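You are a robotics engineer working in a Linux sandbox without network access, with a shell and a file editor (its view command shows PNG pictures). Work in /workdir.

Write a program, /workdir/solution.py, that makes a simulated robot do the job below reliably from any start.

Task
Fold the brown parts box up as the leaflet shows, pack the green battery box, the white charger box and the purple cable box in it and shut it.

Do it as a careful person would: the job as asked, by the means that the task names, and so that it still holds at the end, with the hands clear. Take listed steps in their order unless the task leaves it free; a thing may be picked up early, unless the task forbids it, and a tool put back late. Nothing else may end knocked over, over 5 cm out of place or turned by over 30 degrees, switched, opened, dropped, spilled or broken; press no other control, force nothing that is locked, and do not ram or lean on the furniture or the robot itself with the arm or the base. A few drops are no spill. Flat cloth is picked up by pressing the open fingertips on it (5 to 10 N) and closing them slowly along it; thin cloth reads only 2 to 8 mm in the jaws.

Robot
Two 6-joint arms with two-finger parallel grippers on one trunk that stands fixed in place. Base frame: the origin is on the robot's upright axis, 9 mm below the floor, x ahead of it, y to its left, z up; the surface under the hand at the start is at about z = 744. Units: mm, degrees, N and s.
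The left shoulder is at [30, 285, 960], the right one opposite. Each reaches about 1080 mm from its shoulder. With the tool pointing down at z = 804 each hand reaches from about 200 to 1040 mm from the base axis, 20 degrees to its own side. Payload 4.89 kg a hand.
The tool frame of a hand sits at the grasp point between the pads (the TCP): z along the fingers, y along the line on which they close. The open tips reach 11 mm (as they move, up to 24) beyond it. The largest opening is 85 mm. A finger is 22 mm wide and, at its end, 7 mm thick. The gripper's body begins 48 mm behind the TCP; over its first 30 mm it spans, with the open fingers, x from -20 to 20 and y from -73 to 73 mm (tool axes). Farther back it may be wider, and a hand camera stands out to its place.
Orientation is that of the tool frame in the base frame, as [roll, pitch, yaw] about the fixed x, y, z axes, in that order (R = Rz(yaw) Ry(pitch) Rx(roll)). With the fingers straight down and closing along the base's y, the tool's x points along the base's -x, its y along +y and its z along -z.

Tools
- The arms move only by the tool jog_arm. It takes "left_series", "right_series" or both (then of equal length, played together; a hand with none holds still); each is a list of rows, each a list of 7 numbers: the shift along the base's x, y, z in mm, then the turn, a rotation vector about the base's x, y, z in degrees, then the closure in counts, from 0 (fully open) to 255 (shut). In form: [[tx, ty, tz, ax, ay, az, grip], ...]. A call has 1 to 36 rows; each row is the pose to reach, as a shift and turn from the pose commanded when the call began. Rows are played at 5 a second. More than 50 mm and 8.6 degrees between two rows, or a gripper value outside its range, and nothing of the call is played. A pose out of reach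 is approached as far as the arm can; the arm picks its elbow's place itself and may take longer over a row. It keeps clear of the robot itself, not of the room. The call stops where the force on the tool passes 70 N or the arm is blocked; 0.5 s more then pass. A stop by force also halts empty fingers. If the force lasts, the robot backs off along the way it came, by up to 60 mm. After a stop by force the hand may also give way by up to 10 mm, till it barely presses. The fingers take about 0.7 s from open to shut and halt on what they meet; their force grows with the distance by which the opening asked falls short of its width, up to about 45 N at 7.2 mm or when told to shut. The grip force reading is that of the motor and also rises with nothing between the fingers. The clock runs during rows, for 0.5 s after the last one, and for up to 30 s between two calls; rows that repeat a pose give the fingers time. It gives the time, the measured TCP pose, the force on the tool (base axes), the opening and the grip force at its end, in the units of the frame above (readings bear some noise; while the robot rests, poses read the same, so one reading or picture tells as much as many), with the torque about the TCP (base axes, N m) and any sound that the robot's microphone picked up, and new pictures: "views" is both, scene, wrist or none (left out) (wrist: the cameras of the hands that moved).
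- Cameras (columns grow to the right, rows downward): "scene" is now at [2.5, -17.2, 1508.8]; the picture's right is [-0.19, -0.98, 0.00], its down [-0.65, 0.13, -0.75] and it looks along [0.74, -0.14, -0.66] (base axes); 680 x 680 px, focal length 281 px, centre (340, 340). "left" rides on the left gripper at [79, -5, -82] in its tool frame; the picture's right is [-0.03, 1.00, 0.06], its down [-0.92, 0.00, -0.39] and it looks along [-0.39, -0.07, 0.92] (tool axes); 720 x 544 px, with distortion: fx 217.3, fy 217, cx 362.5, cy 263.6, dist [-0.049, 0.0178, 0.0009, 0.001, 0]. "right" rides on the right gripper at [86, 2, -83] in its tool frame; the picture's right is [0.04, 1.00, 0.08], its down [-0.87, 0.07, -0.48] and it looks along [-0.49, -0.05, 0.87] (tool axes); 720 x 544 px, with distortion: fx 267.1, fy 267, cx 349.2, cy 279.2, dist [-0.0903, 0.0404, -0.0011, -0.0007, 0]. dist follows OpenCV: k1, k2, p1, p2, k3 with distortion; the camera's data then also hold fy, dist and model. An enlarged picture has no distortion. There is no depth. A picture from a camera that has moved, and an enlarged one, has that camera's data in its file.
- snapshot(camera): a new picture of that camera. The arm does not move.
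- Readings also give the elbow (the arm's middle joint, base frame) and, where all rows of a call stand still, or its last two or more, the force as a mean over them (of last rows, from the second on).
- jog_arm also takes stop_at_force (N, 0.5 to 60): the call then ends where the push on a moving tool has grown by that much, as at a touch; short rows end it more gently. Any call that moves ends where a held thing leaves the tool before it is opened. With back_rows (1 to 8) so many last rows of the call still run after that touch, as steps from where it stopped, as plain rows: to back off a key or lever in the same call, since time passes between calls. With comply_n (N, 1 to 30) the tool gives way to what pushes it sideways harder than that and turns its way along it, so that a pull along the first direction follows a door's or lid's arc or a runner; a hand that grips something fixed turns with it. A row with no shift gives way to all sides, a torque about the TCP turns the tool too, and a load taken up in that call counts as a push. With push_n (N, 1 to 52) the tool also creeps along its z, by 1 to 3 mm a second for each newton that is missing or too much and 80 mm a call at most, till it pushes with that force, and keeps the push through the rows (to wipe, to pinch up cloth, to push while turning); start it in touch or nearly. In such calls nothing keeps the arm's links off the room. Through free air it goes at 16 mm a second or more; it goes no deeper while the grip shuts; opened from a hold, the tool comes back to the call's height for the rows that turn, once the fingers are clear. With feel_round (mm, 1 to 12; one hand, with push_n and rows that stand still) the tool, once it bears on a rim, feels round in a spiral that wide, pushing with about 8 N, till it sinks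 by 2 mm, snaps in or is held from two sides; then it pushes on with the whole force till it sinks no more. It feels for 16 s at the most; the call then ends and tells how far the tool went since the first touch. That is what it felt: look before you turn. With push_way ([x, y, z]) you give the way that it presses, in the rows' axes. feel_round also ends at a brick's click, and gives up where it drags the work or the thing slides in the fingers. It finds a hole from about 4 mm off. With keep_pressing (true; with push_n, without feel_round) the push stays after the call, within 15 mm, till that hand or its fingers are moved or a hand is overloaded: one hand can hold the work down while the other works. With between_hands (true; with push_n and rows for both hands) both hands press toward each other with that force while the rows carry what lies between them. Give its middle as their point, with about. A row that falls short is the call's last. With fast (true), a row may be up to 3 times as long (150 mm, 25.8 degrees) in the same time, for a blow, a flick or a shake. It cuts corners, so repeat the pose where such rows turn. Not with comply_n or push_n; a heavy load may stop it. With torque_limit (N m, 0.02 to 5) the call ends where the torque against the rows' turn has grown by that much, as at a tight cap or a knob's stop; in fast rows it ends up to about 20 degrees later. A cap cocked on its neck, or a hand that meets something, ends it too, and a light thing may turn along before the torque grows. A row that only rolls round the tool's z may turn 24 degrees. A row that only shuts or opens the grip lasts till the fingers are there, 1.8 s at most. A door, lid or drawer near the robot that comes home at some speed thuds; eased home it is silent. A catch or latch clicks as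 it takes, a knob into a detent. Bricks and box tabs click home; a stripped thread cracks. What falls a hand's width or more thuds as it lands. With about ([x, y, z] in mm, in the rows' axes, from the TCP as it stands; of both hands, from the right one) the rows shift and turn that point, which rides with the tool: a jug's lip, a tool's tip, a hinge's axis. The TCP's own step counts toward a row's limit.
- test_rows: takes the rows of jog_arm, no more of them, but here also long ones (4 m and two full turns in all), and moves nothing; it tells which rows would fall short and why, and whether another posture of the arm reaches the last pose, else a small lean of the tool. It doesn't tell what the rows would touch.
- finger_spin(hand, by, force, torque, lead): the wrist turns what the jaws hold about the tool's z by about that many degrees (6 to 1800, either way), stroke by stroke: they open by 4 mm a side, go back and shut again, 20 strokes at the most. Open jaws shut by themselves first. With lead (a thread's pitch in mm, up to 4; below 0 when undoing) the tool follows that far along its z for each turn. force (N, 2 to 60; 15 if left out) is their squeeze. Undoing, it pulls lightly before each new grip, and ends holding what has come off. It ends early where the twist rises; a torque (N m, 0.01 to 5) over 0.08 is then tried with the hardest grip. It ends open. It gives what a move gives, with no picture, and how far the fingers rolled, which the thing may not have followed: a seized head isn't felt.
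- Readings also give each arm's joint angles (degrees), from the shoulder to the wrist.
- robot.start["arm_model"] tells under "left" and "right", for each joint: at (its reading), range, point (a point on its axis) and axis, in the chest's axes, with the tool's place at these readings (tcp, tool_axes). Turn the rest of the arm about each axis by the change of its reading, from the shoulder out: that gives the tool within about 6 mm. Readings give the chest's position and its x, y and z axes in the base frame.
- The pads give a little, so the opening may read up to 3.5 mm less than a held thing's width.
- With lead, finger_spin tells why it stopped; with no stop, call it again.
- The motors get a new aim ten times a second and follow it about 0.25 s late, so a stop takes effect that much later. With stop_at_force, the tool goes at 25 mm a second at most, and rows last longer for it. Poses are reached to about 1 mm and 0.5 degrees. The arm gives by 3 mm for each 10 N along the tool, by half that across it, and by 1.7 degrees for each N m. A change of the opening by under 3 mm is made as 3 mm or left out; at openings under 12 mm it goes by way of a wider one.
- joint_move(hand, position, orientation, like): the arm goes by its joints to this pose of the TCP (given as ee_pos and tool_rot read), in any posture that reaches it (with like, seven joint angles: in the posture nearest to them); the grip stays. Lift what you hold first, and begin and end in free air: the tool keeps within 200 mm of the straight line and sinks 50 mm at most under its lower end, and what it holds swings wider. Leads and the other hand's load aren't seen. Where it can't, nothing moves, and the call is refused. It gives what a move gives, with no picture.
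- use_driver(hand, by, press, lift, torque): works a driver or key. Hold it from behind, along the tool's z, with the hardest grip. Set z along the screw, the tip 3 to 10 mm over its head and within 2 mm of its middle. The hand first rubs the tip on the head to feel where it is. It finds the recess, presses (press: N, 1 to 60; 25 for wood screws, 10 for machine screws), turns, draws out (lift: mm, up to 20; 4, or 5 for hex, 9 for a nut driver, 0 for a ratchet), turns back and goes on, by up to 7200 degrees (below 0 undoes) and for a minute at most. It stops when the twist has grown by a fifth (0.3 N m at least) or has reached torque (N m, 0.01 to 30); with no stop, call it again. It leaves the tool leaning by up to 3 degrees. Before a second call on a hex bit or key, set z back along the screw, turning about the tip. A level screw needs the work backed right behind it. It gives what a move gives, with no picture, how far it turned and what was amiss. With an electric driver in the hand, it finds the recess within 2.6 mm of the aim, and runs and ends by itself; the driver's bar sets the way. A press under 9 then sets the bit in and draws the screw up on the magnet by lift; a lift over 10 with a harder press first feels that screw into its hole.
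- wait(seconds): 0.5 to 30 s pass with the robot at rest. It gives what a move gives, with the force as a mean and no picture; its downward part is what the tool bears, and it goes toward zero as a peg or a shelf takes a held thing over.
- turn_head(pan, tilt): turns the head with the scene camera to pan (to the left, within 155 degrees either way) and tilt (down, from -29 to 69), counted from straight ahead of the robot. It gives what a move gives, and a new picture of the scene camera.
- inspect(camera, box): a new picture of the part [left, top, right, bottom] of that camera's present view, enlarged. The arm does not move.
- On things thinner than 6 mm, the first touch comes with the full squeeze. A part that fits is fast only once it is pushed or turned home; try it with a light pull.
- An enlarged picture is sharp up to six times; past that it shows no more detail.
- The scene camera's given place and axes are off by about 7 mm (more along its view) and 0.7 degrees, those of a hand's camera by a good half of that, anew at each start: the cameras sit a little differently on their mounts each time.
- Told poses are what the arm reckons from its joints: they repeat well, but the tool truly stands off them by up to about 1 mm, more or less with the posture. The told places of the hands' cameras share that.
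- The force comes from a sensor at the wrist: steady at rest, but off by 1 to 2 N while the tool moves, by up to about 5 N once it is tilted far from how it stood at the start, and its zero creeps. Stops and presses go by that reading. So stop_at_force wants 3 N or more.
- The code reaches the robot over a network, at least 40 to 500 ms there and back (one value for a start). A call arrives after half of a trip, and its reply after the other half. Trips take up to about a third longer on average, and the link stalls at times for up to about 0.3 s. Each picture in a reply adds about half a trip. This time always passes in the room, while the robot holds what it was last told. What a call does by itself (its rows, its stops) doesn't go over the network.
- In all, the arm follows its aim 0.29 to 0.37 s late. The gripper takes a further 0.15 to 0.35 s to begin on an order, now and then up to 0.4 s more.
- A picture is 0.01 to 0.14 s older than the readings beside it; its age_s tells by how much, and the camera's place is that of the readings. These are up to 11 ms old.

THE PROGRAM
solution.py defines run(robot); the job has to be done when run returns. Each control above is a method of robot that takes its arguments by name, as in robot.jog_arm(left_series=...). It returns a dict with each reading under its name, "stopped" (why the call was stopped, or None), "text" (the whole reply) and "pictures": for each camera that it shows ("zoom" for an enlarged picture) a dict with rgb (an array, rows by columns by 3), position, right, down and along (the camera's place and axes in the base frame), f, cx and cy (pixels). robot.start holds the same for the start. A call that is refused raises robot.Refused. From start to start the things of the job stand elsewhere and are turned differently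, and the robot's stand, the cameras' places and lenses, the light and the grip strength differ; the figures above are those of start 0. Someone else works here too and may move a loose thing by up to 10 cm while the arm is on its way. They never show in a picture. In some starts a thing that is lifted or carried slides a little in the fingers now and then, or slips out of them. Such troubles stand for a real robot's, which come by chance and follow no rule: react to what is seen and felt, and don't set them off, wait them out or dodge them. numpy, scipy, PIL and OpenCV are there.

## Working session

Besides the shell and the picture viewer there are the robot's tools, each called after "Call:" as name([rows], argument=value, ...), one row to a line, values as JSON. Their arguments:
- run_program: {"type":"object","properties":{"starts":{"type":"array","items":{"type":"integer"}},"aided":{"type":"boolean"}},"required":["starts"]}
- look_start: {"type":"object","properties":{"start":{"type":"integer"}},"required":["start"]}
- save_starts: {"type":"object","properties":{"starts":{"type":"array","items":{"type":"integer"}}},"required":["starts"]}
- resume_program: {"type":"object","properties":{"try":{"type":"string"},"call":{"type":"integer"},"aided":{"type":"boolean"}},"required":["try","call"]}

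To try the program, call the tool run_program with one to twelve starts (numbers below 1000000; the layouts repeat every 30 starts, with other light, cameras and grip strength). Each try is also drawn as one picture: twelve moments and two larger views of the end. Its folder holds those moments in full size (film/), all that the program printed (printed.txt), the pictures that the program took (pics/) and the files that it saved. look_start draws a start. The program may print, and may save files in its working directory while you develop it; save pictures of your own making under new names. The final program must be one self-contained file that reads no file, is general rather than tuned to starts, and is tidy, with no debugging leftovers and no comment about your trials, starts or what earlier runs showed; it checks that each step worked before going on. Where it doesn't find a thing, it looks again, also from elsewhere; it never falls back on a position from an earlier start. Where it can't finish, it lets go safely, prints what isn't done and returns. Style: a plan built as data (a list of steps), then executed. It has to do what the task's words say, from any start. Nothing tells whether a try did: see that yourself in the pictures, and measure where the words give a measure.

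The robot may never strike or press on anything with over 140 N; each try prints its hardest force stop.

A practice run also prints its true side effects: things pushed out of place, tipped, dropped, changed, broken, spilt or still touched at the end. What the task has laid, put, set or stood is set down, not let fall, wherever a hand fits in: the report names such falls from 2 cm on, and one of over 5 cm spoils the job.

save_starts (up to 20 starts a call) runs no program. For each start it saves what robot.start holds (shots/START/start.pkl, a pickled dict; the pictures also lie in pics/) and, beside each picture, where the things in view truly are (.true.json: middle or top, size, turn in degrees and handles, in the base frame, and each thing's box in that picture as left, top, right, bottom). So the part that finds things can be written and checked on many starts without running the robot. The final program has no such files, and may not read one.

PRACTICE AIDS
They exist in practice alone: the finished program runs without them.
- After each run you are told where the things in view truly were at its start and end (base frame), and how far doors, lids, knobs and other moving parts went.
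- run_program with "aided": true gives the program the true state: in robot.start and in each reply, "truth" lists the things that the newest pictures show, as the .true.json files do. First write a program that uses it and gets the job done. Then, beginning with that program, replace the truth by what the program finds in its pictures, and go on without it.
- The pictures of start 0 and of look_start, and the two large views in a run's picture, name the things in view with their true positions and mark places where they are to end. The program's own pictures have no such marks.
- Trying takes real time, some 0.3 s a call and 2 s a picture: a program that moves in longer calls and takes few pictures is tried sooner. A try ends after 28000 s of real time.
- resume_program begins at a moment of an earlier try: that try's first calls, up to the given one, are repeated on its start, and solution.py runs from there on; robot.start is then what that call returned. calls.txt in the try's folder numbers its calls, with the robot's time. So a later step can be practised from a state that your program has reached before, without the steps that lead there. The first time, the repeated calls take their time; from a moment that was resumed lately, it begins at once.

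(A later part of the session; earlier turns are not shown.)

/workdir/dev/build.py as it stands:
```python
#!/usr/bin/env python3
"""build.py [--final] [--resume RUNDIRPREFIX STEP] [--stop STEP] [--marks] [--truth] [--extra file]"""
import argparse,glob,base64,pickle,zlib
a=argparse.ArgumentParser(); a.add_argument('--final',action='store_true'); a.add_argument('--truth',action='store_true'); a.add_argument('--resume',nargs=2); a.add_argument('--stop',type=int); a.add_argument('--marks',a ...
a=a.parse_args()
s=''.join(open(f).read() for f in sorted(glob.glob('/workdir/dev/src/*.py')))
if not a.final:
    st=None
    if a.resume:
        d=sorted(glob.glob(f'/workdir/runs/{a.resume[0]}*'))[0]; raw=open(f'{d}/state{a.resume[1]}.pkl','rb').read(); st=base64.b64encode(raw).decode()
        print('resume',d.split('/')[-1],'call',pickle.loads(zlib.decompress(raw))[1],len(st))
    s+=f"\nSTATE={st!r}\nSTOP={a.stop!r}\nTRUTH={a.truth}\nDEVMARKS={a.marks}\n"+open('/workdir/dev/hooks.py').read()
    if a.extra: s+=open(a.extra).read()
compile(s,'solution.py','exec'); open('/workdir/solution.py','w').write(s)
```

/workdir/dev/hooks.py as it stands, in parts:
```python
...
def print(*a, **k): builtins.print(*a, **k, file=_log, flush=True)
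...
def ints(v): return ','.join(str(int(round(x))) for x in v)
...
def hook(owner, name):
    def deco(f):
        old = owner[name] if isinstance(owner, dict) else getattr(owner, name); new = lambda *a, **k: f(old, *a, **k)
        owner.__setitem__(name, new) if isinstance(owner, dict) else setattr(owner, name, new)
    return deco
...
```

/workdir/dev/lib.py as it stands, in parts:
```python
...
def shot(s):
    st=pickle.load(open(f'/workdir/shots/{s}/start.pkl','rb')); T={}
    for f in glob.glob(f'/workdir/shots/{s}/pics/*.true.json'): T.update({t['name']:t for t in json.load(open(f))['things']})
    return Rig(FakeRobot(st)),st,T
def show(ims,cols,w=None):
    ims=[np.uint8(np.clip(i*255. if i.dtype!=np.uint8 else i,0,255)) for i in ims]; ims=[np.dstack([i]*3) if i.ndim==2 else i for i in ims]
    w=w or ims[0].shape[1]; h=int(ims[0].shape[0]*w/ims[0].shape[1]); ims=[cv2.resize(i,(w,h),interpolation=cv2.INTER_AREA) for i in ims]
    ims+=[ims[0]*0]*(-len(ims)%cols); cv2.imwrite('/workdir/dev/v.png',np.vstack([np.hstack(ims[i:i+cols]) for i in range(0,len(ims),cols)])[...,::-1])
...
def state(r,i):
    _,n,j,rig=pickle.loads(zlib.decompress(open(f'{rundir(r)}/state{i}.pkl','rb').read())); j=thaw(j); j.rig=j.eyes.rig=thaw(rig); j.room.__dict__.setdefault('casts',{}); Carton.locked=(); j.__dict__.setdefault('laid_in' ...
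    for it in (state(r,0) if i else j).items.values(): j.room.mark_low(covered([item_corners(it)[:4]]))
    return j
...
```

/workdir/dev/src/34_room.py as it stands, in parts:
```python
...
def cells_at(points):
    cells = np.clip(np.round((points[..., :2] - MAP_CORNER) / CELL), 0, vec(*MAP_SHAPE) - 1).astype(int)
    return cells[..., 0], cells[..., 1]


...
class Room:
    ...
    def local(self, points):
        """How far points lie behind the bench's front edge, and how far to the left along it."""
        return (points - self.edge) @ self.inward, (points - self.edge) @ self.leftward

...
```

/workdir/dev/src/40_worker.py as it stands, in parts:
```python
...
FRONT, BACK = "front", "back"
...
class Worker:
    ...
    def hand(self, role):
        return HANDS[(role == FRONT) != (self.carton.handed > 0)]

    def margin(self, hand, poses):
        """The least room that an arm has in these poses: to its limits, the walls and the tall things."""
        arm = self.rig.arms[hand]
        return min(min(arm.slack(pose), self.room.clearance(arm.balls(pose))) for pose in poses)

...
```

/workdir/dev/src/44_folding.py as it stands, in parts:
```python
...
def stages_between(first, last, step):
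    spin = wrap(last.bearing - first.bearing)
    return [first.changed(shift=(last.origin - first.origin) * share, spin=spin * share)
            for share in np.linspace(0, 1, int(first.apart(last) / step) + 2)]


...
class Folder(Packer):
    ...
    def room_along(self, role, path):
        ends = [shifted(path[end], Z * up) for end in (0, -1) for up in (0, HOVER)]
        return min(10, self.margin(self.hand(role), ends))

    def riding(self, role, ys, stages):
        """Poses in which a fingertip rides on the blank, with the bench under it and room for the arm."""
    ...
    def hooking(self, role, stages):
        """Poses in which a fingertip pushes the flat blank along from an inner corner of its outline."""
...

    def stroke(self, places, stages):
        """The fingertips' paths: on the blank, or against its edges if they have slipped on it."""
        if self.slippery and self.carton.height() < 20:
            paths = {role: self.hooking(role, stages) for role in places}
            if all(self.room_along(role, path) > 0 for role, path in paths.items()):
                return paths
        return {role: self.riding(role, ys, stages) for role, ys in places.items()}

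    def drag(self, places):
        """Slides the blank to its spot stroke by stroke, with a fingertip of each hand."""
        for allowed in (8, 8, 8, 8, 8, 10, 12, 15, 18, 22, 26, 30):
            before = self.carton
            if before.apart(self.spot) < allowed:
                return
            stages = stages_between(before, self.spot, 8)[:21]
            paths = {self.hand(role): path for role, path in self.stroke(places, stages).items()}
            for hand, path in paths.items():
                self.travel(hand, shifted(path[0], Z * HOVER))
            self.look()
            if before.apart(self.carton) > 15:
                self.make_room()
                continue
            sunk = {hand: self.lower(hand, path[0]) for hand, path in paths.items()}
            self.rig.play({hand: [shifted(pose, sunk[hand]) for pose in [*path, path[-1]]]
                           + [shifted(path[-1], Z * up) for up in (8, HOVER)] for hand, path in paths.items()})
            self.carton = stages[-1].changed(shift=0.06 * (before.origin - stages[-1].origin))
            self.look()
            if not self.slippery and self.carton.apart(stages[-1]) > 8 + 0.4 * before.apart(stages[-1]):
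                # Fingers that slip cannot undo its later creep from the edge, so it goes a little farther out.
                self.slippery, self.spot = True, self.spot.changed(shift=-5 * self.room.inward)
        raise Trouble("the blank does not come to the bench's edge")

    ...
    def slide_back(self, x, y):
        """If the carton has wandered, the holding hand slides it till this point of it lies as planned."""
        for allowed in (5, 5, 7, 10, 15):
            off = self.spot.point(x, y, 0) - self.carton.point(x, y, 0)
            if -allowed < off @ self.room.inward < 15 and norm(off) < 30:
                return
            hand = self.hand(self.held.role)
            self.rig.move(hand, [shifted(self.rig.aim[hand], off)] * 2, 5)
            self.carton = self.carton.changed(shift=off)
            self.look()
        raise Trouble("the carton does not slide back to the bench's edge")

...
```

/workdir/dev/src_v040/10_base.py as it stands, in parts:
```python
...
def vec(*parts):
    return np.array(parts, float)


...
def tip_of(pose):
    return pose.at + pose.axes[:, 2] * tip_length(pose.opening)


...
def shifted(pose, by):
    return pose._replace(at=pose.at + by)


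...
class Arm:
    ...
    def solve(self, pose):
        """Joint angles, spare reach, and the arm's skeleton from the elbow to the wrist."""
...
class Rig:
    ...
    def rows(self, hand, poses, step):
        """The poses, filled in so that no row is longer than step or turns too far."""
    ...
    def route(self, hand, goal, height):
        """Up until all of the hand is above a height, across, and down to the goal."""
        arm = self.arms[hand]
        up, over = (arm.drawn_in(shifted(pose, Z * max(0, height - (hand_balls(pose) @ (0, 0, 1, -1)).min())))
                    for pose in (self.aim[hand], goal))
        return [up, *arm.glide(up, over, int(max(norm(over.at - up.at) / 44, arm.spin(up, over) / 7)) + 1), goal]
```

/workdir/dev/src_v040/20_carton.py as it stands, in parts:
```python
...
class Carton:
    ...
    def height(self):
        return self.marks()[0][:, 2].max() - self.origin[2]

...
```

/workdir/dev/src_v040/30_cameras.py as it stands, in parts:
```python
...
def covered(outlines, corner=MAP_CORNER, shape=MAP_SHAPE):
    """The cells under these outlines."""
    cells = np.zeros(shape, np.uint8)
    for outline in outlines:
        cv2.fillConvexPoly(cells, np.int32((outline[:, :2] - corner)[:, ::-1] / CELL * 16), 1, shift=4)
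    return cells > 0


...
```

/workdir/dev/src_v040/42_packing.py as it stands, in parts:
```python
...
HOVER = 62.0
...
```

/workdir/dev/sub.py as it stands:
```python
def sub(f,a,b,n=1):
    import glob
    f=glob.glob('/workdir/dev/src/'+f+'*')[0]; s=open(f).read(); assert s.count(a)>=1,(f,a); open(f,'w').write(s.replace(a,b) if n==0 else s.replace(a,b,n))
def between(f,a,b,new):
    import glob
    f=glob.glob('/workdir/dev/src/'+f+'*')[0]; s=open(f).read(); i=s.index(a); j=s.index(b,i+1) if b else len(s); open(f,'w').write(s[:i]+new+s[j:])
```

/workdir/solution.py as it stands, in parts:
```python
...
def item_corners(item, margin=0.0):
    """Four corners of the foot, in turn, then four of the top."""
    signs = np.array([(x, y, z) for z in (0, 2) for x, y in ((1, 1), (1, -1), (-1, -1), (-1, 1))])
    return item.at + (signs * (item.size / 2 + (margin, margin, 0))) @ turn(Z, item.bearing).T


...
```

Call:
run_program(starts=[162,156,165,163,116], aided=true)

```text
start 162: the program ran to its end; ended at 785 s after 422 calls; force stops 0; side effects: none; picture: runs/047_start162/film.png
truly, at the start (base frame, mm): brown parts box middle [712.0, -356.0, 729.0], turned 120.0 degrees; green battery box middle [681.0, -771.0, 737.0], turned -33.0 degrees; brown parts box inside top [711.0, -357.0, 730.0], turned 120.0 degrees; white charger box middle [882.0, 124.0, 740.0], turned -23.0 degrees; purple cable box middle [784.0, -751.0, 736.0], turned 171.0 degrees; brown parts box lid flap middle [448.0, -510.0, 729.0], turned to -0.0 degrees (shut 90.0, open 0.0); brown parts box left lid wing middle [589.0, -564.0, 729.0], turned to 0.0 degrees (shut 90.0, open 0.0); brown parts box lid middle [533.0, -461.0, 729.0], turned to -0.0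 degrees (shut 90.0, open 0.0); brown parts box right back ear middle [557.0, -300.0, 729.0], turned to 0.0 degrees (shut 90.0, open 0.0); brown parts box right side middle [648.0, -246.0, 729.0], turned to 0.0 degrees (shut 90.0, open 0.0); brown parts box left back ear middle [685.0, -518.0, 729.0], turned to 0.0 degrees (shut 90.0, open 0.0); brown parts box right front ear middle [740.0, -193.0, 729.0], turned to 0.0 degrees (shut 90.0, open 0.0); brown parts box right lid wing middle [470.0, -361.0, 729.0], turned to 0.0 degrees (shut 90.0, open 0.0); brown parts box back wall middle [621.0, -409.0, 729.0], turned to -0.0 degrees (shut 90.0, open 0.0)
truly, at the end (base frame, mm): brown parts box wall top middle [705.0, 214.0, 781.0], turned to 88.4 degrees (shut 90.0, open 0.0); brown parts box front wall middle [705.0, 216.0, 755.0], turned to 89.5 degrees (shut 90.0, open 0.0); brown parts box inner wall middle [705.0, 211.0, 755.0], turned to 90.8 degrees (shut 90.0, open 0.0); brown parts box lid flap middle [705.0, 207.0, 757.0], turned to 86.9 degrees (shut 90.0, open 0.0); brown parts box right lid wing middle [610.0, 131.0, 759.0], turned to 89.9 degrees (shut 90.0, open 0.0); brown parts box right side middle [606.0, 133.0, 755.0], turned to 89.3 degrees (shut 90.0, open 0.0); brown parts box right back ear middle [637.0, 57.0, 755.0], turned to 89.5 degrees (shut 90.0, open 0.0); brown parts box lid middle [708.0, 131.0, 780.0], turned to 92.9 degrees (shut 90.0, open 0.0); brown parts box back wall middle [710.0, 56.0, 755.0], turned to 87.7 degrees (shut 90.0, open 0.0); brown parts box left side middle [809.0, 139.0, 755.0], turned to 89.3 degrees (shut 90.0, open 0.0)
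truly, parts that move: brown parts box lid flap turns from 90 (shut) to 0 (open) degrees: -0 at the start, -0 to 100.3 on the way, 86.9 at the end; brown parts box left lid wing turns from 90 (shut) to 0 (open) degrees: 0 at the start, 0 to 170.8 on the way, 90.9 at the end; brown parts box lid turns from 90 (shut) to 0 (open) degrees: -0 at the start, -1.9 to 92.9 on the way, 92.9 at the end; brown parts box right back ear turns from 90 (shut) to 0 (open) degrees: 0 at the start, -24.3 to 169 on the way, 89.5 at the end; brown parts box right side turns from 90 (shut) to 0 (open) degrees: 0 at the start, 0 to 148.5 on the way, 89.3 at the end; brown parts box left back ear turns from 90 (shut) to 0 (open) degrees: 0 at the start, -27.5 to 169.8 on the way, 89.5 at the end; brown parts box right front ear turns from 90 (shut) to 0 (open) degrees: 0 at the start, -24.3 to 139.5 on the way, 89.6 at the end; brown parts box right lid wing turns from 90 (shut) to 0 (open) degrees: 0 at the start, -0.9 to 170.1 on the way, 89.9 at the end

start 156: the program ran to its end; ended at 713 s after 415 calls; force stops 0; side effects: none; picture: runs/047_start156/film.png
truly, at the start (base frame, mm): brown parts box middle [815.0, -236.0, 732.0], turned 145.0 degrees; green battery box middle [825.0, 76.0, 740.0], turned -159.0 degrees; brown parts box inside top [814.0, -237.0, 733.0], turned 145.0 degrees; white charger box middle [618.0, -738.0, 743.0], turned 84.0 degrees; purple cable box middle [718.0, -729.0, 740.0], turned -141.0 degrees; brown parts box lid flap middle [641.0, -487.0, 732.0], turned to 0.0 degrees (shut 90.0, open 0.0); brown parts box right lid wing middle [598.0, -343.0, 732.0], turned to 0.0 degrees (shut 90.0, open 0.0); brown parts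 box lid middle [697.0, -407.0, 732.0], turned to 0.0 degrees (shut 90.0, open 0.0); brown parts box right back ear middle [651.0, -250.0, 732.0], turned to 0.0 degrees (shut 90.0, open 0.0); brown parts box right side middle [710.0, -164.0, 732.0], turned to 0.0 degrees (shut 90.0, open 0.0); brown parts box left lid wing middle [792.0, -477.0, 732.0], turned to 0.0 degrees (shut 90.0, open 0.0); brown parts box right front ear middle [771.0, -76.0, 732.0], turned to -0.0 degrees (shut 90.0, open 0.0); brown parts box back wall middle [755.0, -323.0, 732.0], turned to -0.0 degrees (shut 90.0, open 0.0)
truly, at the end (base frame, mm): brown parts box wall top middle [750.0, 177.0, 784.0], turned to 89.6 degrees (shut 90.0, open 0.0); brown parts box front wall middle [750.0, 179.0, 758.0], turned to 89.5 degrees (shut 90.0, open 0.0); brown parts box inner wall middle [750.0, 174.0, 759.0], turned to 89.6 degrees (shut 90.0, open 0.0); brown parts box lid flap middle [750.0, 171.0, 759.0], turned to 86.4 degrees (shut 90.0, open 0.0); brown parts box right side middle [646.0, 103.0, 758.0], turned to 89.4 degrees (shut 90.0, open 0.0); brown parts box right lid wing middle [650.0, 101.0, 762.0], turned to 89.9 degrees (shut 90.0, open 0.0); brown parts box right back ear middle [671.0, 25.0, 758.0], turned to 89.5 degrees (shut 90.0, open 0.0); brown parts box lid middle [747.0, 94.0, 783.0], turned to 93.5 degrees (shut 90.0, open 0.0); brown parts box back wall middle [745.0, 19.0, 758.0], turned to 87.8 degrees (shut 90.0, open 0.0); brown parts box left side middle [849.0, 96.0, 758.0], turned to 89.4 degrees (shut 90.0, open 0.0)
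truly, parts that move: brown parts box lid flap turns from 90 (shut) to 0 (open) degrees: 0 at the start, 0 to 99.1 on the way, 86.4 at the end; brown parts box right lid wing turns from 90 (shut) to 0 (open) degrees: 0 at the start, 0 to 168.3 on the way, 89.9 at the end; brown parts box lid turns from 90 (shut) to 0 (open) degrees: 0 at the start, -2 to 93.5 on the way, 93.5 at the end; brown parts box right back ear turns from 90 (shut) to 0 (open) degrees: 0 at the start, -20.1 to 170.8 on the way, 89.5 at the end; brown parts box right side turns from 90 (shut) to 0 (open) degrees: 0 at the start, 0 to 147.1 on the way, 89.4 at the end; brown parts box left lid wing turns from 90 (shut) to 0 (open) degrees: 0 at the start, 0 to 169.7 on the way, 89.6 at the end; brown parts box right front ear turns from 90 (shut) to 0 (open) degrees: -0 at the start, -20.1 to 140.7 on the way, 89.6 at the end; brown parts box back wall turns from 90 (shut) to 0 (open) degrees: -0 at the start, -0.1 to 90.5 on the way, 87.8 at the end

start 165: the program ran to its end; ended at 820 s after 407 calls; force stops 0; side effects: none; picture: runs/047_start165/film.png
truly, at the start (base frame, mm): brown parts box middle [828.0, -104.0, 744.0], turned 140.0 degrees; green battery box middle [800.0, -434.0, 752.0], turned -72.0 degrees; brown parts box inside top [827.0, -105.0, 745.0], turned 140.0 degrees; white charger box middle [723.0, -556.0, 754.0], turned 139.0 degrees; purple cable box middle [885.0, 198.0, 752.0], turned 80.0 degrees; brown parts box lid flap middle [630.0, -337.0, 744.0], turned to 0.0 degrees (shut 90.0, open 0.0); brown parts box right lid wing middle [601.0, -189.0, 744.0], turned to 0.0 degrees (shut 90.0, open 0.0); brown parts box lid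 middle [693.0, -262.0, 744.0], turned to -0.0 degrees (shut 90.0, open 0.0); brown parts box right side middle [731.0, -21.0, 744.0], turned to 0.0 degrees (shut 90.0, open 0.0); brown parts box right back ear middle [663.0, -102.0, 744.0], turned to 0.0 degrees (shut 90.0, open 0.0); brown parts box right front ear middle [800.0, 59.0, 744.0], turned to -0.0 degrees (shut 90.0, open 0.0); brown parts box left lid wing middle [781.0, -341.0, 744.0], turned to 0.0 degrees (shut 90.0, open 0.0); brown parts box back wall middle [759.0, -184.0, 744.0], turned to -0.0 degrees (shut 90.0, open 0.0)
truly, at the end (base frame, mm): brown parts box wall top middle [759.0, 177.0, 796.0], turned to 88.6 degrees (shut 90.0, open 0.0); brown parts box front wall middle [759.0, 179.0, 770.0], turned to 89.5 degrees (shut 90.0, open 0.0); brown parts box inner wall middle [759.0, 174.0, 770.0], turned to 90.6 degrees (shut 90.0, open 0.0); brown parts box lid flap middle [759.0, 171.0, 772.0], turned to 86.9 degrees (shut 90.0, open 0.0); brown parts box right lid wing middle [669.0, 89.0, 774.0], turned to 89.8 degrees (shut 90.0, open 0.0); brown parts box right side middle [665.0, 90.0, 770.0], turned to 89.3 degrees (shut 90.0, open 0.0); brown parts box right back ear middle [700.0, 16.0, 770.0], turned to 89.5 degrees (shut 90.0, open 0.0); brown parts box lid middle [767.0, 94.0, 795.0], turned to 93.0 degrees (shut 90.0, open 0.0); brown parts box back wall middle [774.0, 19.0, 770.0], turned to 87.7 degrees (shut 90.0, open 0.0); brown parts box left side middle [867.0, 109.0, 770.0], turned to 89.3 degrees (shut 90.0, open 0.0)
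truly, parts that move: brown parts box lid flap turns from 90 (shut) to 0 (open) degrees: 0 at the start, 0 to 100.7 on the way, 86.9 at the end; brown parts box right lid wing turns from 90 (shut) to 0 (open) degrees: 0 at the start, -0.3 to 168.5 on the way, 89.8 at the end; brown parts box lid turns from 90 (shut) to 0 (open) degrees: -0 at the start, -2 to 93 on the way, 93 at the end; brown parts box right side turns from 90 (shut) to 0 (open) degrees: 0 at the start, 0 to 147.8 on the way, 89.3 at the end; brown parts box right back ear turns from 90 (shut) to 0 (open) degrees: 0 at the start, -21.6 to 169.9 on the way, 89.5 at the end; brown parts box right front ear turns from 90 (shut) to 0 (open) degrees: -0 at the start, -21.7 to 140.4 on the way, 89.6 at the end; brown parts box left lid wing turns from 90 (shut) to 0 (open) degrees: 0 at the start, 0 to 170.4 on the way, 91 at the end; brown parts box back wall turns from 90 (shut) to 0 (open) degrees: -0 at the start, -0.2 to 90.5 on the way, 87.7 at the end

start 163: the program ran to its end; ended at 736 s after 431 calls; force stops 0; side effects: none; picture: runs/047_start163/film.png
truly, at the start (base frame, mm): brown parts box middle [822.0, -135.0, 734.0], turned 21.0 degrees; green battery box middle [809.0, -558.0, 742.0], turned 58.0 degrees; brown parts box inside top [821.0, -134.0, 735.0], turned 21.0 degrees; white charger box middle [852.0, -407.0, 744.0], turned 133.0 degrees; purple cable box middle [827.0, 275.0, 742.0], turned 94.0 degrees; brown parts box left lid wing middle [635.0, 20.0, 734.0], turned to 0.0 degrees (shut 90.0, open 0.0); brown parts box left back ear middle [665.0, -83.0, 734.0], turned to 0.0 degrees (shut 90.0, open 0.0); brown parts box left front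 ear middle [742.0, -280.0, 734.0], turned to -0.0 degrees (shut 90.0, open 0.0); brown parts box lid flap middle [711.0, 150.0, 734.0], turned to 0.0 degrees (shut 90.0, open 0.0); brown parts box lid middle [747.0, 59.0, 734.0], turned to 0.0 degrees (shut 90.0, open 0.0); brown parts box left side middle [703.0, -181.0, 734.0], turned to 0.0 degrees (shut 90.0, open 0.0); brown parts box back wall middle [783.0, -36.0, 734.0], turned to -0.0 degrees (shut 90.0, open 0.0); brown parts box right lid wing middle [855.0, 105.0, 734.0], turned to 0.0 degrees (shut 90.0, open 0.0); brown parts box inner wall middle [880.0, -286.0, 734.0], turned to -0.0 degrees (shut 90.0, open 0.0); brown parts box wall top middle [870.0, -260.0, 734.0], turned to -0.0 degrees (shut 90.0, open 0.0); brown parts box front wall middle [860.0, -233.0, 734.0], turned to -0.0 degrees (shut 90.0, open 0.0)
truly, at the end (base frame, mm): brown parts box wall top middle [723.0, -196.0, 786.0], turned to 88.8 degrees (shut 90.0, open 0.0); brown parts box front wall middle [722.0, -198.0, 760.0], turned to 89.5 degrees (shut 90.0, open 0.0); brown parts box inner wall middle [723.0, -193.0, 761.0], turned to 90.4 degrees (shut 90.0, open 0.0); brown parts box lid flap middle [723.0, -190.0, 762.0], turned to 86.7 degrees (shut 90.0, open 0.0); brown parts box left lid wing middle [636.0, -104.0, 765.0], turned to 90.0 degrees (shut 90.0, open 0.0); brown parts box left side middle [632.0, -106.0, 760.0], turned to 89.3 degrees (shut 90.0, open 0.0); brown parts box lid middle [733.0, -113.0, 785.0], turned to 93.1 degrees (shut 90.0, open 0.0); brown parts box back wall middle [743.0, -39.0, 760.0], turned to 87.7 degrees (shut 90.0, open 0.0); brown parts box right side middle [833.0, -132.0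, 760.0], turned to 89.3 degrees (shut 90.0, open 0.0)
truly, parts that move: brown parts box left lid wing turns from 90 (shut) to 0 (open) degrees: 0 at the start, 0 to 165.4 on the way, 90 at the end; brown parts box left back ear turns from 90 (shut) to 0 (open) degrees: 0 at the start, -19.9 to 170.3 on the way, 89.5 at the end; brown parts box left front ear turns from 90 (shut) to 0 (open) degrees: -0 at the start, -20 to 140.4 on the way, 89.6 at the end; brown parts box lid flap turns from 90 (shut) to 0 (open) degrees: 0 at the start, 0 to 99.7 on the way, 86.7 at the end; brown parts box lid turns from 90 (shut) to 0 (open) degrees: 0 at the start, -2.1 to 93.1 on the way, 93.1 at the end; brown parts box left side turns from 90 (shut) to 0 (open) degrees: 0 at the start, 0 to 147.1 on the way, 89.3 at the end; brown parts box back wall turns from 90 (shut) to 0 (open) degrees: -0 at the start, -0.2 to 90.5 on the way, 87.7 at the end; brown parts box right lid wing turns from 90 (shut) to 0 (open) degrees: 0 at the start, 0 to 168.8 on the way, 89.5 at the end

start 116: the program ran to its end; ended at 889 s after 609 calls; force stops 0; side effects: order hangs over the edge; picture: runs/047_start116/film.png
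truly, at the start (base frame, mm): brown parts box middle [580.0, 494.0, 742.0], turned -123.0 degrees; green battery box middle [984.0, 190.0, 749.0], turned -98.0 degrees; brown parts box inside top [581.0, 493.0, 743.0], turned -123.0 degrees; white charger box middle [711.0, 199.0, 754.0], turned -164.0 degrees; purple cable box middle [505.0, 732.0, 750.0], turned 120.0 degrees; brown parts box front wall middle [491.0, 551.0, 742.0], turned to -0.0 degrees (shut 90.0, open 0.0); brown parts box wall top middle [467.0, 567.0, 742.0], turned to -0.0 degrees (shut 90.0, open 0.0); brown parts box left front ear middle [559.0, 658.0, 742.0], turned to -0.0 degrees (shut 90.0, open 0.0); brown parts box inner wall middle [444.0, 582.0, 742.0], turned to -0.0 degrees (shut 90.0, open 0.0); brown parts box left side middle [649.0, 600.0, 742.0], turned to 0.0 degrees (shut 90.0, open 0.0); brown parts box right front ear middle [422.0, 445.0, 742.0], turned to -0.0 degrees (shut 90.0, open 0.0); brown parts box back wall middle [669.0, 436.0, 742.0], turned to -0.0 degrees (shut 90.0, open 0.0); brown parts box right side middle [511.0, 387.0, 742.0], turned to 0.0 degrees (shut 90.0, open 0.0); brown parts box left back ear middle [737.0, 543.0, 742.0], turned to 0.0 degrees (shut 90.0, open 0.0); brown parts box right back ear middle [599.0, 330.0, 742.0], turned to 0.0 degrees (shut 90.0, open 0.0); brown parts box lid middle [754.0, 381.0, 742.0], turned to 0.0 degrees (shut 90.0, open 0.0)
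truly, at the end (base frame, mm): brown parts box middle [613.0, 319.0, 742.0], turned -135.0 degrees; green battery box middle [629.0, 794.0, 749.0], turned -51.0 degrees; brown parts box inside top [614.0, 319.0, 743.0], turned -135.0 degrees; white charger box middle [388.0, 647.0, 754.0], turned -141.0 degrees; purple cable box middle [505.0, 732.0, 750.0], turned 120.0 degrees; brown parts box right lid wing middle [678.0, 86.0, 742.0], turned to 0.1 degrees (shut 90.0, open 0.0); brown parts box right back ear middle [597.0, 156.0, 742.0], turned to -0.0 degrees (shut 90.0, open 0.0); brown parts box inner wall middle [499.0, 434.0, 742.0], turned to -0.0 degrees (shut 90.0, open 0.0); brown parts box lid middle [760.0, 172.0, 742.0], turned to 0.0 degrees (shut 90.0, open 0.0); brown parts box wall top middle [519.0, 415.0, 742.0], turned to 0.2 degrees (shut 90.0, open 0.0); brown parts box right front ear middle [448.0, 306.0, 742.0], turned to 0.0 degrees (shut 90.0, open 0.0); brown parts box lid flap middle [829.0, 102.0, 742.0], turned to 0.0 degrees (shut 90.0, open 0.0); brown parts box back wall middle [688.0, 244.0, 742.0], turned to -0.0 degrees (shut 90.0, open 0.0); brown parts box front wall middle [539.0, 395.0, 742.0], turned to -0.0 degrees (shut 90.0, open 0.0); brown parts box right side middle [523.0, 230.0, 742.0], turned to 0.0 degrees (shut 90.0, open 0.0); brown parts box left lid wing middle [846.0, 252.0, 742.0], turned to 0.1 degrees (shut 90.0, open 0.0)
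truly, parts that move: brown parts box front wall turns from 90 (shut) to 0 (open) degrees: -0 at the start, -0 to -0 on the way, -0 at the end; brown parts box wall top turns from 90 (shut) to 0 (open) degrees: -0 at the start, -0 to 0.2 on the way, 0.2 at the end; brown parts box left front ear turns from 90 (shut) to 0 (open) degrees: -0 at the start, -0 to -0 on the way, 0 at the end; brown parts box inner wall turns from 90 (shut) to 0 (open) degrees: -0 at the start, -0 to -0 on the way, -0 at the end; brown parts box left side turns from 90 (shut) to 0 (open) degrees: 0 at the start, 0 to 0 on the way, 0 at the end; brown parts box right front ear turns from 90 (shut) to 0 (open) degrees: -0 at the start, -0 to -0 on the way, 0 at the end; brown parts box back wall turns from 90 (shut) to 0 (open) degrees: -0 at the start, -0.1 to -0 on the way, -0 at the end; brown parts box right side turns from 90 (shut) to 0 (open) degrees: 0 at the start, 0 to 0 on the way, 0 at the end
```

```bash
cd /workdir/dev && for d in ../runs/047*; do echo == $d; sed -n '/^\[2 /,/^\[3 /p' $d/log.txt | cut -c1-150; grep -o "off [-0-9,]*" $d/log.txt | tr '\n' ' '; grep -v "^ \|^\[" $d/log.txt | cut -c1-150; grep "NOTE\|STOP" $d/log.txt | grep -v heard | head -5 | cut -c1-150; done
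```

```text
== ../runs/047_start116
[2 make_room 62 t121] 
   f 30,-110 go 67,78 b 30,200 go 125,73  look 78 a93 mv -34,-38,7
   f 30,-110 go 62,75 b 30,110 go 108,70  look 93 a98 mv -36,-41,9
   f 30,-110 go 44,57 b 30,110 go 88,53  look 107 a97 mv -34,-42,9
   f 30,-110 go 26,37 b 30,110 go 62,34  look 121 a98 mv -33,-41,9
   f 30,-110 go 25,34 b 30,110 go 58,32  look 136 a98 mv -33,-40,9
   f 30,-110 go 24,34 b 30,110 go 57,31  look 151 a98 mv -32,-39,9
   f 30,-110 go 23,32 b 30,110 go 56,30  look 166 a98 mv -30,-37,8
   f 30,-110 go 21,31 b 30,110 go 53,28  look 180 a98 mv -28,-34,8
   f 30,-110 go 19,29 b 30,110 go 50,26  look 196 a98 mv -24,-28,7
   f 30,-110 go 15,24 b 30,110 go 43,22  look 210 a98 mv -24,-28,7
   f 30,-110 go 15,23 b 30,110 go 42,22  look 225 a98 mv -23,-27,7
   f 30,-110 go 14,22 b 30,110 go 40,21  look 240 a98 mv -22,-26,7
slide the blank there: the blank does not come to the bench's edge
   f 30,-110 go 13,22 b 30,110 go 39,20  look 262 a98 mv -21,-25,7
   f 30,-110 go 13,21 b 30,110 go 38,20  look 276 a98 mv -21,-25,7
   f 30,-110 go 13,21 b 30,110 go 38,20  look 291 a98 mv -21,-25,7
   f 30,-110 go 13,21 b 30,110 go 38,20  look 306 a98 mv -21,-25,7
   f 30,-110 go 13,21 b 30,110 go 38,19  look 321 a97 mv -21,-24,7
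   f 30,-110 go 12,21 b 30,110 go 37,19  look 336 a98 mv -21,-24,6
   f 30,-110 go 12,21 b 30,110 go 37,19  look 350 a98 mv -21,-24,6
   f 30,-110 go 12,21 b 30,110 go 37,19  look 364 a98 mv -21,-24,6
   f 30,-110 go 12,20 b 30,110 go 37,19  look 379 a98 mv -21,-24,6
   f 30,-110 go 12,20 b 30,110 go 37,19  look 394 a98 mv -21,-24,6
   f 30,-110 go 12,20 b 30,110 go 37,19  look 408 a98 mv -20,-24,6
   f 30,-110 go 12,20 b 30,110 go 36,19  look 423 a98 mv -20,-23,6
slide the blank there: the blank does not come to the bench's edge
   f 30,-110 go 12,20 b 30,110 go 36,18  look 444 a98 mv -20,-23,6
   f 30,-110 go 12,20 b 30,110 go 36,18  look 459 a97 mv -20,-23,6
   f 30,-110 go 12,20 b 30,110 go 36,18  look 474 a98 mv -20,-23,6
   f 30,-110 go 12,19 b 30,110 go 36,18  look 488 a98 mv -20,-23,6
   f 30,-110 go 12,19 b 30,110 go 36,18  look 503 a98 mv -20,-23,6
   f 30,-110 go 12,19 b 30,110 go 36,18  look 517 a97 mv -20,-23,6
   f 30,-110 go 12,19 b 30,110 go 35,18  look 531 a98 mv -20,-23,6
   f 30,-110 go 11,19 b 30,110 go 35,18  look 545 a98 mv -20,-22,6
   f 30,-110 go 11,19 b 30,110 go 35,18  look 560 a98 mv -20,-22,6
   f 30,-110 go 11,19 b 30,110 go 35,17  look 574 a99 mv -20,-22,6
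   f 30,-110 go 11,19 b 30,110 go 35,17  look 588 a98 mv -20,-22,6
   f 30,-110 go 11,18 b 30,110 go 35,17  look 602 a98 mv -19,-22,6
slide the blank there: the blank does not come to the bench's edge
Not done: slide the blank there; clear the room round it; break the far side's crease; fold the near side up; fold the far side up; turn the near fron
slide the blank there: the blank does not come to the bench's edge
slide the blank there: the blank does not come to the bench's edge
slide the blank there: the blank does not come to the bench's edge
Not done: slide the blank there; clear the room round it; break the far side's crease; fold the near side up; fold the far side up; turn the near fron
== ../runs/047_start156
[2 make_room 36 t63] 
   f 30,-110 go 125,-53 b 30,200 go 67,-59  look 51 a95 mv -87,75,-11
   f 30,-110 go 125,-51 b 30,200 go 68,-57   f -117,-150 go 130,-93 b -113,293 go 48,-100  look 81 a99 mv 3,0,0
   f -117,-150 go 89,-88 b -113,293 go 27,-91[3 drag 96 t133] 
[4 make_room 102 t138] 
  look 118 a94 fs=11
[5 break_far_side 118 t167] 
  look 132 a95 ns=77 nfe=-6 nbe=-6
[6 sweep 132 t192] 
  look 148 a91 fs=78 ffe=-10 fbe=-10
[7 sweep 148 t221] 
  look 163 a91 ns=72 nfe=73
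[8 fold_ear 163 t246] 
  look 170 a94 fs=74 ffe=72
[9 fold_ear 170 t262] 
  off -2,-6  look 186 a93 wt=58
[10 lift 186 t289] 
  off 0,-5  look 202 a94 fw=46 wt=48
[11 lift 202 t313] 
   STOP 218 stopped in row 3 (left hand): the held thing left the tool; the commanded pose i
   STOP 220 stopped in row 3 (left hand): the held thing left the tool; the commanded pose i
  look 233 a94 fw=90 wt=86 iw=94 ns=90 nfe=90 fs=89 ffe=90
[12 roll_front_wall 233 t370] 
   NOTE 239 heard click, click
[13 seat_tabs 240 t386] 
  look 244 a95 wt=89 iw=90
  look 254 a98 nbe=90
[14 fold_ear 254 t409] 
  look 261 a100 fbe=89
[15 fold_ear 261 t425] 
  off 2,-8  look 270 a97 bw=28
[16 lift_back_wall 270 t444] 
  look 281 a99 mv 8,-2,3 floor=24 bw=24 fwg=51
  look 287 a99 fwg=90
[17 fold_far_wing 287 t480] 
  off 15,-9  look 295 a97 flap=50
[18 lift 295 t496] 
  off 11,-16  look 304 a98 nwg=92
[19 lift 304 t517] 
  look 318 a95 floor=0 bw=29
[20 rock_back 318 t544] 
  pick 327 green  right 0 0 w47.6 ask42.0 got47.2 20.8N
[21 pack 340 t579] 
  pick 349 white  right 0 0 w43.7 ask38.1 got42.5 18.7N
[22 pack 362 t616] 
  pick 371 purple right 0 0 w39.6 ask34.0 got38.9 18.3N
  look 384 a92 mv -1,-5,1
[23 pack 384 t654] 
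[24 check_contents 393 t654] 
  look 415 a96 mv 1,-6,-1 err 0,2,0 bw=88 lid=94 flap=86
[25 shut 415 t713] 
The carton is folded, packed and shut.
off -2,-6 off 0,-5 off 2,-8 off 15,-9 off 11,-16 The carton is folded, packed and shut.
   STOP 218 stopped in row 3 (left hand): the held thing left the tool; the commanded pose i
   STOP 220 stopped in row 3 (left hand): the held thing left the tool; the commanded pose i
== ../runs/047_start162
[2 make_room 19 t36] 
   f 30,-110 go 129,-29 b -80,200 go 58,-65  look 34 a99 mv -87,60,-14
   f 30,-110 go 129,-28 b -80,200 go 58,-63  look 49 a98 mv -4,0,-1
   f 30,-110 go 118,-49 b -80,200 go 47,-84  look 64 a99 mv -5,1,-1
   f -117,-150 go 124,-99 b 113,293 go -1,-60   f -117,-150 go 101,-115 b 113,293 go -15,-79  look 91 a95 err -3,0,0
   f -117,-150 go 37,-57 b 113,293 go -12,-41[3 drag 104 t151] 
[4 make_room 110 t157] 
  look 126 a94 err -3,0,-1 fs=12
[5 break_far_side 126 t190] 
  look 130 a93 err -3,0,-1
  look 140 a91 err -2,0,0 ns=79 nfe=-8 nbe=-8
[6 sweep 140 t217] 
  look 156 a92 fs=79 ffe=-10 fbe=-10
[7 sweep 156 t248] 
  look 171 a92 ns=75 nfe=73
[8 fold_ear 171 t275] 
  look 178 a95 fs=74 ffe=73
[9 fold_ear 178 t293] 
  off 0,-5  look 194 a94 wt=57
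[10 lift 194 t321] 
  off 1,-6  look 210 a95 fw=46 wt=48 ns=72
[11 lift 210 t349] 
   STOP 227 stopped in row 3 (left hand): the held thing left the tool; the commanded pose i
  look 240 a91 fw=90 wt=85 iw=94 ns=90 nfe=90 fs=89 ffe=90
[12 roll_front_wall 240 t410] 
   NOTE 246 heard click, click
[13 seat_tabs 247 t427] 
  look 251 a94 wt=88 iw=91
  look 261 a93 nbe=90
[14 fold_ear 261 t453] 
  look 268 a98 fbe=90
[15 fold_ear 268 t471] 
  off 7,-9  look 277 a97 bw=28
[16 lift_back_wall 277 t491] 
  look 289 a97 mv 6,-3,3 floor=24 bw=24 fwg=51
  look 295 a94 fwg=91
[17 fold_far_wing 295 t530] 
  off 20,-10  look 303 a94 flap=51
[18 lift 303 t548] 
  off 16,-15  look 312 a97 nwg=93
[19 lift 312 t570] 
  look 326 a93 floor=0 bw=30 nwg=90
[20 rock_back 326 t599] 
  pick 335 green  right 0 0 w51.2 ask45.6 got50.3 17.8N
[21 pack 348 t642] 
  pick 357 white  left 270 0 w56.1 ask50.5 got54.8 21.7N
[22 pack 369 t676] 
  pick 378 purple right 180 0 w35.7 ask30.1 got34.4 18.8N
  look 391 a93 mv 0,-3,0
[23 pack 391 t719] 
[24 check_contents 400 t719] 
  look 422 a97 bw=88 lid=93 flap=87
[25 shut 422 t784] 
The carton is folded, packed and shut.
off 0,-5 off 1,-6 off 7,-9 off 20,-10 off 16,-15 The carton is folded, packed and shut.
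   STOP 227 stopped in row 3 (left hand): the held thing left the tool; the commanded pose i
== ../runs/047_start163
[2 make_room 43 t66] 
   f 30,-110 go 101,85 b 30,200 go 18,74  look 58 a97 mv -84,-48,15
   f -117,-150 go 123,49 b -113,293 go 8,35  look 73 a98 mv 4,-4,0
   f -117,-150 go 93,24 b -113,293 go 19,19  look 88 a98 mv 2,-5,0
   f -117,-150 go 7,8 b -113,293 go 11,8  look 103 a99 mv -1,-6,0
   f 117,-150 go -7,6 b -113,293 go 11,8[3 drag 116 t150] 
  item 122 white  err -1,2,5,-2,-7
[4 make_room 122 t156] 
  look 138 a93 fs=11
[5 break_far_side 138 t186] 
  look 152 a95 ns=77 nfe=-6 nbe=-6
[6 sweep 152 t211] 
  look 168 a91 fs=78 ffe=-10 fbe=-10
[7 sweep 168 t241] 
  look 183 a94 ns=72 nfe=73
[8 fold_ear 183 t267] 
  look 190 a96 fs=74 ffe=72
[9 fold_ear 190 t283] 
  off -1,0  look 206 a94 wt=58
[10 lift 206 t311] 
  off 1,1  look 222 a93 fw=46 wt=48
[11 lift 222 t338] 
   STOP 238 stopped in row 3 (right hand): the held thing left the tool; the commanded pose 
   STOP 240 stopped in row 3 (right hand): the held thing left the tool; the commanded pose 
  look 253 a92 fw=89 wt=82 iw=89 ns=90 nfe=90!84 fs=90 ffe=90!85
[12 roll_front_wall 253 t397] 
   NOTE 259 heard click, click
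[13 seat_tabs 260 t414] 
  look 264 a94 wt=89
  look 274 a97 nbe=90
[14 fold_ear 274 t438] 
  look 281 a99 fbe=90
[15 fold_ear 281 t455] 
  off 6,-2  look 290 a95 bw=29
[16 lift_back_wall 290 t475] 
  look 302 a96 mv 5,-2,-2 floor=25 bw=25 fwg=48
  look 308 a97 fwg=90
[17 fold_far_wing 308 t511] 
  off 15,-3  look 316 a95 flap=51
[18 lift 316 t529] 
  off 12,-7  look 325 a99 nwg=91
[19 lift 325 t550] 
  look 339 a96 floor=0 bw=30
[20 rock_back 339 t578] 
  pick 347 green  right 0 0 w47.4 ask44.9 got47.4 18.6N
[21 pack 359 t610] 
  pick 367 white  right 270 0 w54.1 ask51.6 got54.1 6.3N
[22 pack 379 t640] 
  pick 388 purple left 0 0 w38.7 ask33.1 got38.1 13.6N
  look 400 a95 mv -1,-4,-1
[23 pack 400 t674] 
[24 check_contents 409 t674] 
  look 431 a93 mv 1,-6,1 bw=88 lid=93 flap=87 nbe=90!84 fbe=90!84
[25 shut 431 t735] 
The carton is folded, packed and shut.
off -1,0 off 1,1 off 6,-2 off 15,-3 off 12,-7 The carton is folded, packed and shut.
   STOP 238 stopped in row 3 (right hand): the held thing left the tool; the commanded pose 
   STOP 240 stopped in row 3 (right hand): the held thing left the tool; the commanded pose 
== ../runs/047_start165
[2 make_room 37 t69] 
   f 30,-110 go 124,0 b 0,200 go 23,-27  look 52 a93 mv -74,41,-19
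   f 30,-110 go 126,2 b 0,200 go 25,-26  look 67 a96 mv -4,0,-3
   f -117,-150 go 142,-65 b 113,293 go -28,-19   f -117,-150 go 48,-39 b 113,293 go -15,-18  look 93 a94 mv 1,3,0
[3 drag 93 t152] 
off -2,-4 off 0,-5 off 4,-8 off 13,-8 off 11,-13 The carton is folded, packed and shut.
```

```bash
cd /workdir/dev && cat > /tmp/e.py <<'EOF'
exec(open('/workdir/dev/sub.py').read())
between('44','    def stroke(self','    def drag(self','''    def stroke(self, role, ys, stages):
        """A fingertip's path: on the blank, or against its edges if the fingers have slipped on it."""
        if self.slippery and self.carton.height() < 20:
            path = self.hooking(role, stages)
            if self.room_along(role, path) > 0:
                return path
        return self.riding(role, ys, stages)

''')
sub('44','{self.hand(role): path for role, path in self.stroke(places, stages).items()}','{self.hand(role): self.stroke(role, ys, stages) for role, ys in places.items()}')
sub('44','(5, 5, 7, 10, 15)','(5, 5, 7, 10, 20)')
EOF
python3 /tmp/e.py; cat > e9.py <<'EOF'
@hook(Folder, 'stroke')
def _(old, job, role, ys, stages):
    p = old(job, role, ys, stages); c = stages[0]
    print(f'  {role[0]} {ints(c.local(tip_of(p[0]))[:2])} go {ints(((tip_of(p[-1]) - tip_of(p[0])) @ c.axes)[:2])}', end='')
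    return p
EOF
python3 build.py --resume 042_start116 2 --extra e9.py
```

```text
resume 042_start116 call 62 48524
```

Call:
resume_program(try="042_start116", call=62, aided=true)

```text
start 116: the program ran to its end; ended at 516 s after 229 calls; force stops 0; side effects: order hangs over the edge; picture: runs/048_start116/film.png
truly, at the start (base frame, mm): brown parts box middle [580.0, 494.0, 742.0], turned -123.0 degrees; green battery box middle [984.0, 190.0, 749.0], turned -98.0 degrees; brown parts box inside top [581.0, 493.0, 743.0], turned -123.0 degrees; white charger box middle [711.0, 199.0, 754.0], turned -164.0 degrees; purple cable box middle [505.0, 732.0, 750.0], turned 120.0 degrees; brown parts box front wall middle [491.0, 551.0, 742.0], turned to -0.0 degrees (shut 90.0, open 0.0); brown parts box wall top middle [467.0, 567.0, 742.0], turned to -0.0 degrees (shut 90.0, open 0.0); brown parts box left front ear middle [559.0, 658.0, 742.0], turned to -0.0 degrees (shut 90.0, open 0.0); brown parts box inner wall middle [444.0, 582.0, 742.0], turned to -0.0 degrees (shut 90.0, open 0.0); brown parts box left side middle [649.0, 600.0, 742.0], turned to 0.0 degrees (shut 90.0, open 0.0); brown parts box right front ear middle [422.0, 445.0, 742.0], turned to -0.0 degrees (shut 90.0, open 0.0); brown parts box back wall middle [669.0, 436.0, 742.0], turned to -0.0 degrees (shut 90.0, open 0.0); brown parts box right side middle [511.0, 387.0, 742.0], turned to 0.0 degrees (shut 90.0, open 0.0); brown parts box left back ear middle [737.0, 543.0, 742.0], turned to 0.0 degrees (shut 90.0, open 0.0); brown parts box right back ear middle [599.0, 330.0, 742.0], turned to 0.0 degrees (shut 90.0, open 0.0); brown parts box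 lid middle [754.0, 381.0, 742.0], turned to 0.0 degrees (shut 90.0, open 0.0)
truly, at the end (base frame, mm): brown parts box middle [618.0, 290.0, 742.0], turned -140.0 degrees; brown parts box inside top [618.0, 289.0, 743.0], turned -140.0 degrees; white charger box middle [388.0, 648.0, 754.0], turned -142.0 degrees; purple cable box middle [505.0, 732.0, 750.0], turned 120.0 degrees; brown parts box right front ear middle [500.0, 303.0, 775.0], turned to 72.4 degrees (shut 90.0, open 0.0); brown parts box right lid wing middle [663.0, 52.0, 742.0], turned to 0.0 degrees (shut 90.0, open 0.0); brown parts box inner wall middle [513.0, 414.0, 742.0], turned to 0.1 degrees (shut 90.0, open 0.0); brown parts box wall top middle [531.0, 392.0, 742.0], turned to 0.0 degrees (shut 90.0, open 0.0); brown parts box lid flap middle [814.0, 56.0, 742.0], turned to -0.0 degrees (shut 90.0, open 0.0); brown parts box front wall middle [549.0, 371.0, 742.0], turned to -0.0 degrees (shut 90.0, open 0.0); brown parts box right side middle [535.0, 220.0, 767.0], turned to 73.4 degrees (shut 90.0, open 0.0); brown parts box lid middle [751.0, 131.0, 742.0], turned to 0.0 degrees (shut 90.0, open 0.0); brown parts box right back ear middle [600.0, 138.0, 766.0], turned to -5.9 degrees (shut 90.0, open 0.0); brown parts box left front ear middle [624.0, 408.0, 774.0], turned to 72.3 degrees (shut 90.0, open 0.0); brown parts box back wall middle [686.0, 209.0, 742.0], turned to -0.0 degrees (shut 90.0, open 0.0); brown parts box left lid wing middle [844.0, 204.0, 743.0], turned to 1.3 degrees (shut 90.0, open 0.0)
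truly, parts that move: brown parts box front wall turns from 90 (shut) to 0 (open) degrees: -0 at the start, -0 to 0.6 on the way, -0 at the end; brown parts box wall top turns from 90 (shut) to 0 (open) degrees: -0 at the start, -0 to 0.2 on the way, 0 at the end; brown parts box left front ear turns from 90 (shut) to 0 (open) degrees: -0 at the start, -27.4 to 137.1 on the way, 72.3 at the end; brown parts box inner wall turns from 90 (shut) to 0 (open) degrees: -0 at the start, -0 to 0.1 on the way, 0.1 at the end; brown parts box left side turns from 90 (shut) to 0 (open) degrees: 0 at the start, 0 to 150.1 on the way, 74.9 at the end; brown parts box right front ear turns from 90 (shut) to 0 (open) degrees: -0 at the start, -19.1 to 137.5 on the way, 72.4 at the end; brown parts box back wall turns from 90 (shut) to 0 (open) degrees: -0 at the start, -0 to 0.3 on the way, -0 at the end; brown parts box right side turns from 90 (shut) to 0 (open) degrees: 0 at the start, 0 to 146.7 on the way, 73.4 at the end
```

```bash
cd /workdir/dev && grep " go \|^[a-zA-Z]\|drag" ../runs/048_start116/log.txt | cut -c1-110 | head -40
```

```text
  f 30,-110 go 67,78  b 30,200 go 125,73  look 77 a93 mv -35,-39,8
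  f -117,-150 go 64,105  b 30,110 go 109,70  f -117,-150 go 17,39  b 30,110 go 33,25  look 108 a98 mv -3,-4,2
  f 117,-150 go -8,2  b -113,293 go 20,9[3 drag 122 t206] 
  b -80,175 go 6,124  f 30,25 go 3,122  look 234 a93 mv 1,-112,1
  b -80,175 go 7,122  f 30,25 go 3,119   NOTE 235 right hand out of reach, approached as far as the arm can ro
slide the carton there: a move of the right hand fell short: out of reach
  b -80,175 go 7,122  f 30,25 go 3,119  look 258 a92 mv 1,-111,1
  b -80,175 go 7,120  f 30,25 go 3,117   NOTE 259 right hand out of reach, approached as far as the arm can ro
slide the carton there: a move of the right hand fell short: out of reach
  b -80,175 go 7,120  f 30,25 go 3,118  look 282 a93 mv 1,-110,2
  b -80,175 go 7,119  f 30,25 go 3,116   NOTE 283 right hand out of reach, approached as far as the arm can ro
slide the carton there: a move of the right hand fell short: out of reach
Not done: slide the carton there; break the inner wall's creases; fold the front wall up; choose a place for t
```

```bash
cd /workdir/dev; grep "NOTE 235" ../runs/048_start116/log.txt; ls ../runs/048_start116/state* | xargs -n1 basename | tr '\n' ' '; cat > /tmp/a.py <<'EOF'
exec(open('/workdir/dev/lib.py').read())
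os.system('cp -n /workdir/runs/042_start116/state0.pkl /workdir/runs/048_start116/')
j=state('048_start116',112)
st=stages_between(j.carton,j.spot,8)[:21]; p=j.riding(BACK,(200,175),st); arm=j.rig.arms['right']
print([round(arm.solve(q)[1]) for q in (p[0],p[-1],shifted(p[0],Z*HOVER),shifted(p[-1],Z*HOVER))])
j.rig.aim['right']=shifted(p[-1],Z*HOVER)
for h in (max(j.carton.height()+30,55),290):
    r=j.rig.route('right',shifted(p[0],Z*HOVER),j.room.top+h); print(h,j.margin('right',r),[round(arm.solve(q)[1]) for q in j.rig.rows('right',r,45)])
EOF
python3 /tmp/a.py
```

```text
  b -80,175 go 7,122  f 30,25 go 3,119   NOTE 235 right hand out of reach, approached as far as the arm can row 3 (row 3: the arm would meet the other arm; short by 11.0 mm and 0
state111.pkl state112.pkl state3.pkl state4.pkl state5.pkl state6.pkl state7.pkl state8.pkl state9.pkl [24, 30, 21, 26]
90.34879574498234 9.914282018362378 [23, 24, 22, 18, 21]
290 1.0581973468060824 [29, 29, 27, 24, 19, 12, 13, 12, 9, 16, 20, 23, 24, 24, 21]
```

```bash
cd /workdir/dev && cat hmap.py; cat > /tmp/a.py <<'EOF'
exec(open('/workdir/dev/lib.py').read())
rig,st,T=shot(2)
for k,v in T.items():
    if 'parts box' not in k: print(k,{a:b for a,b in v.items() if a in('centre','size','yaw')})
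ims=[]
for r in ['041_start152','039_start122','033_start92','032_start62']:
    j=state(r,0); R=j.room
    a,b=cells_at(vec(780,-680,0)),cells_at(vec(1180,-330,0))
    im=np.dstack([R.heights/270]*3); im[covered([item_corners(i)[:4] for i in j.items.values()])]=(0,1,0); im[R.from_slender==0,0]=.3
    im[cells_at(vec(878,-532,0))]=(1,0,0)
    ims.append(im[a[0]:b[0],a[1]:b[1]][::-1,::-1]); print(r,R.top,R.depth,R.ends,ints(R.edge),R.inward)
show([cv2.resize(i,None,fx=3,fy=3,interpolation=0) for i in ims],4)
EOF
python3 /tmp/a.py
```

```text
"""hmap.py RUN...: height maps of runs beside the head camera's view"""
exec(open('/workdir/dev/lib.py').read())
ims=[]
for r in sys.argv[1:]:
    j=state(r,0); R=j.room
    im=np.dstack([np.uint8(R.heights/270*255)]*3); im[R.bare&(R.heights==0)]=(0,0,110); im[(R.heights>60)]=np.c_[R.heights[R.heights>60]/270*255,np.zeros(((R.heights>60).sum(),2))]
    for it in j.items.values():
        q=(item_corners(it)[:4,:2]-MAP_CORNER)/CELL; cv2.polylines(im,[np.int32(q[:,::-1])],True,(0,255,0))
    im=im[::-1,::-1]; ims.append(cv2.resize(im,(500,int(500*im.shape[0]/im.shape[1]))))
    f=sorted(glob.glob(rundir(r)+'/pics/*scene.png'))[0]; s=cv2.imread(f)[...,::-1]; ims.append(cv2.resize(s[150:450,90:590],ims[-1].shape[1::-1]))
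show(ims,2)
green battery box {'centre': [1077.0, -462.0, 750.0], 'size': [47.0, 99.0, 16.0], 'yaw': 130.0}
white charger box {'centre': [832.0, -312.0, 755.0], 'size': [43.0, 48.0, 24.0], 'yaw': 4.0}
purple cable box {'centre': [915.0, 361.0, 752.0], 'size': [36.0, 85.0, 19.0], 'yaw': 51.0}
041_start152 742.0846651628624 691.029262120992 [-595.   598.6] 644,-57,742 [1.  0.1 0. ]
039_start122 742.5827835964894 691.7421797169574 [-596.7  599.7] 647,-58,743 [1.  0.1 0. ]
033_start92 741.3816104125682 689.2312151468226 [-594.7  599. ] 645,-61,741 [1.  0.1 0. ]
032_start62 742.0851565808622 690.9438471916574 [-602.5  595.9] 646,-56,742 [1.  0.1 0. ]
```

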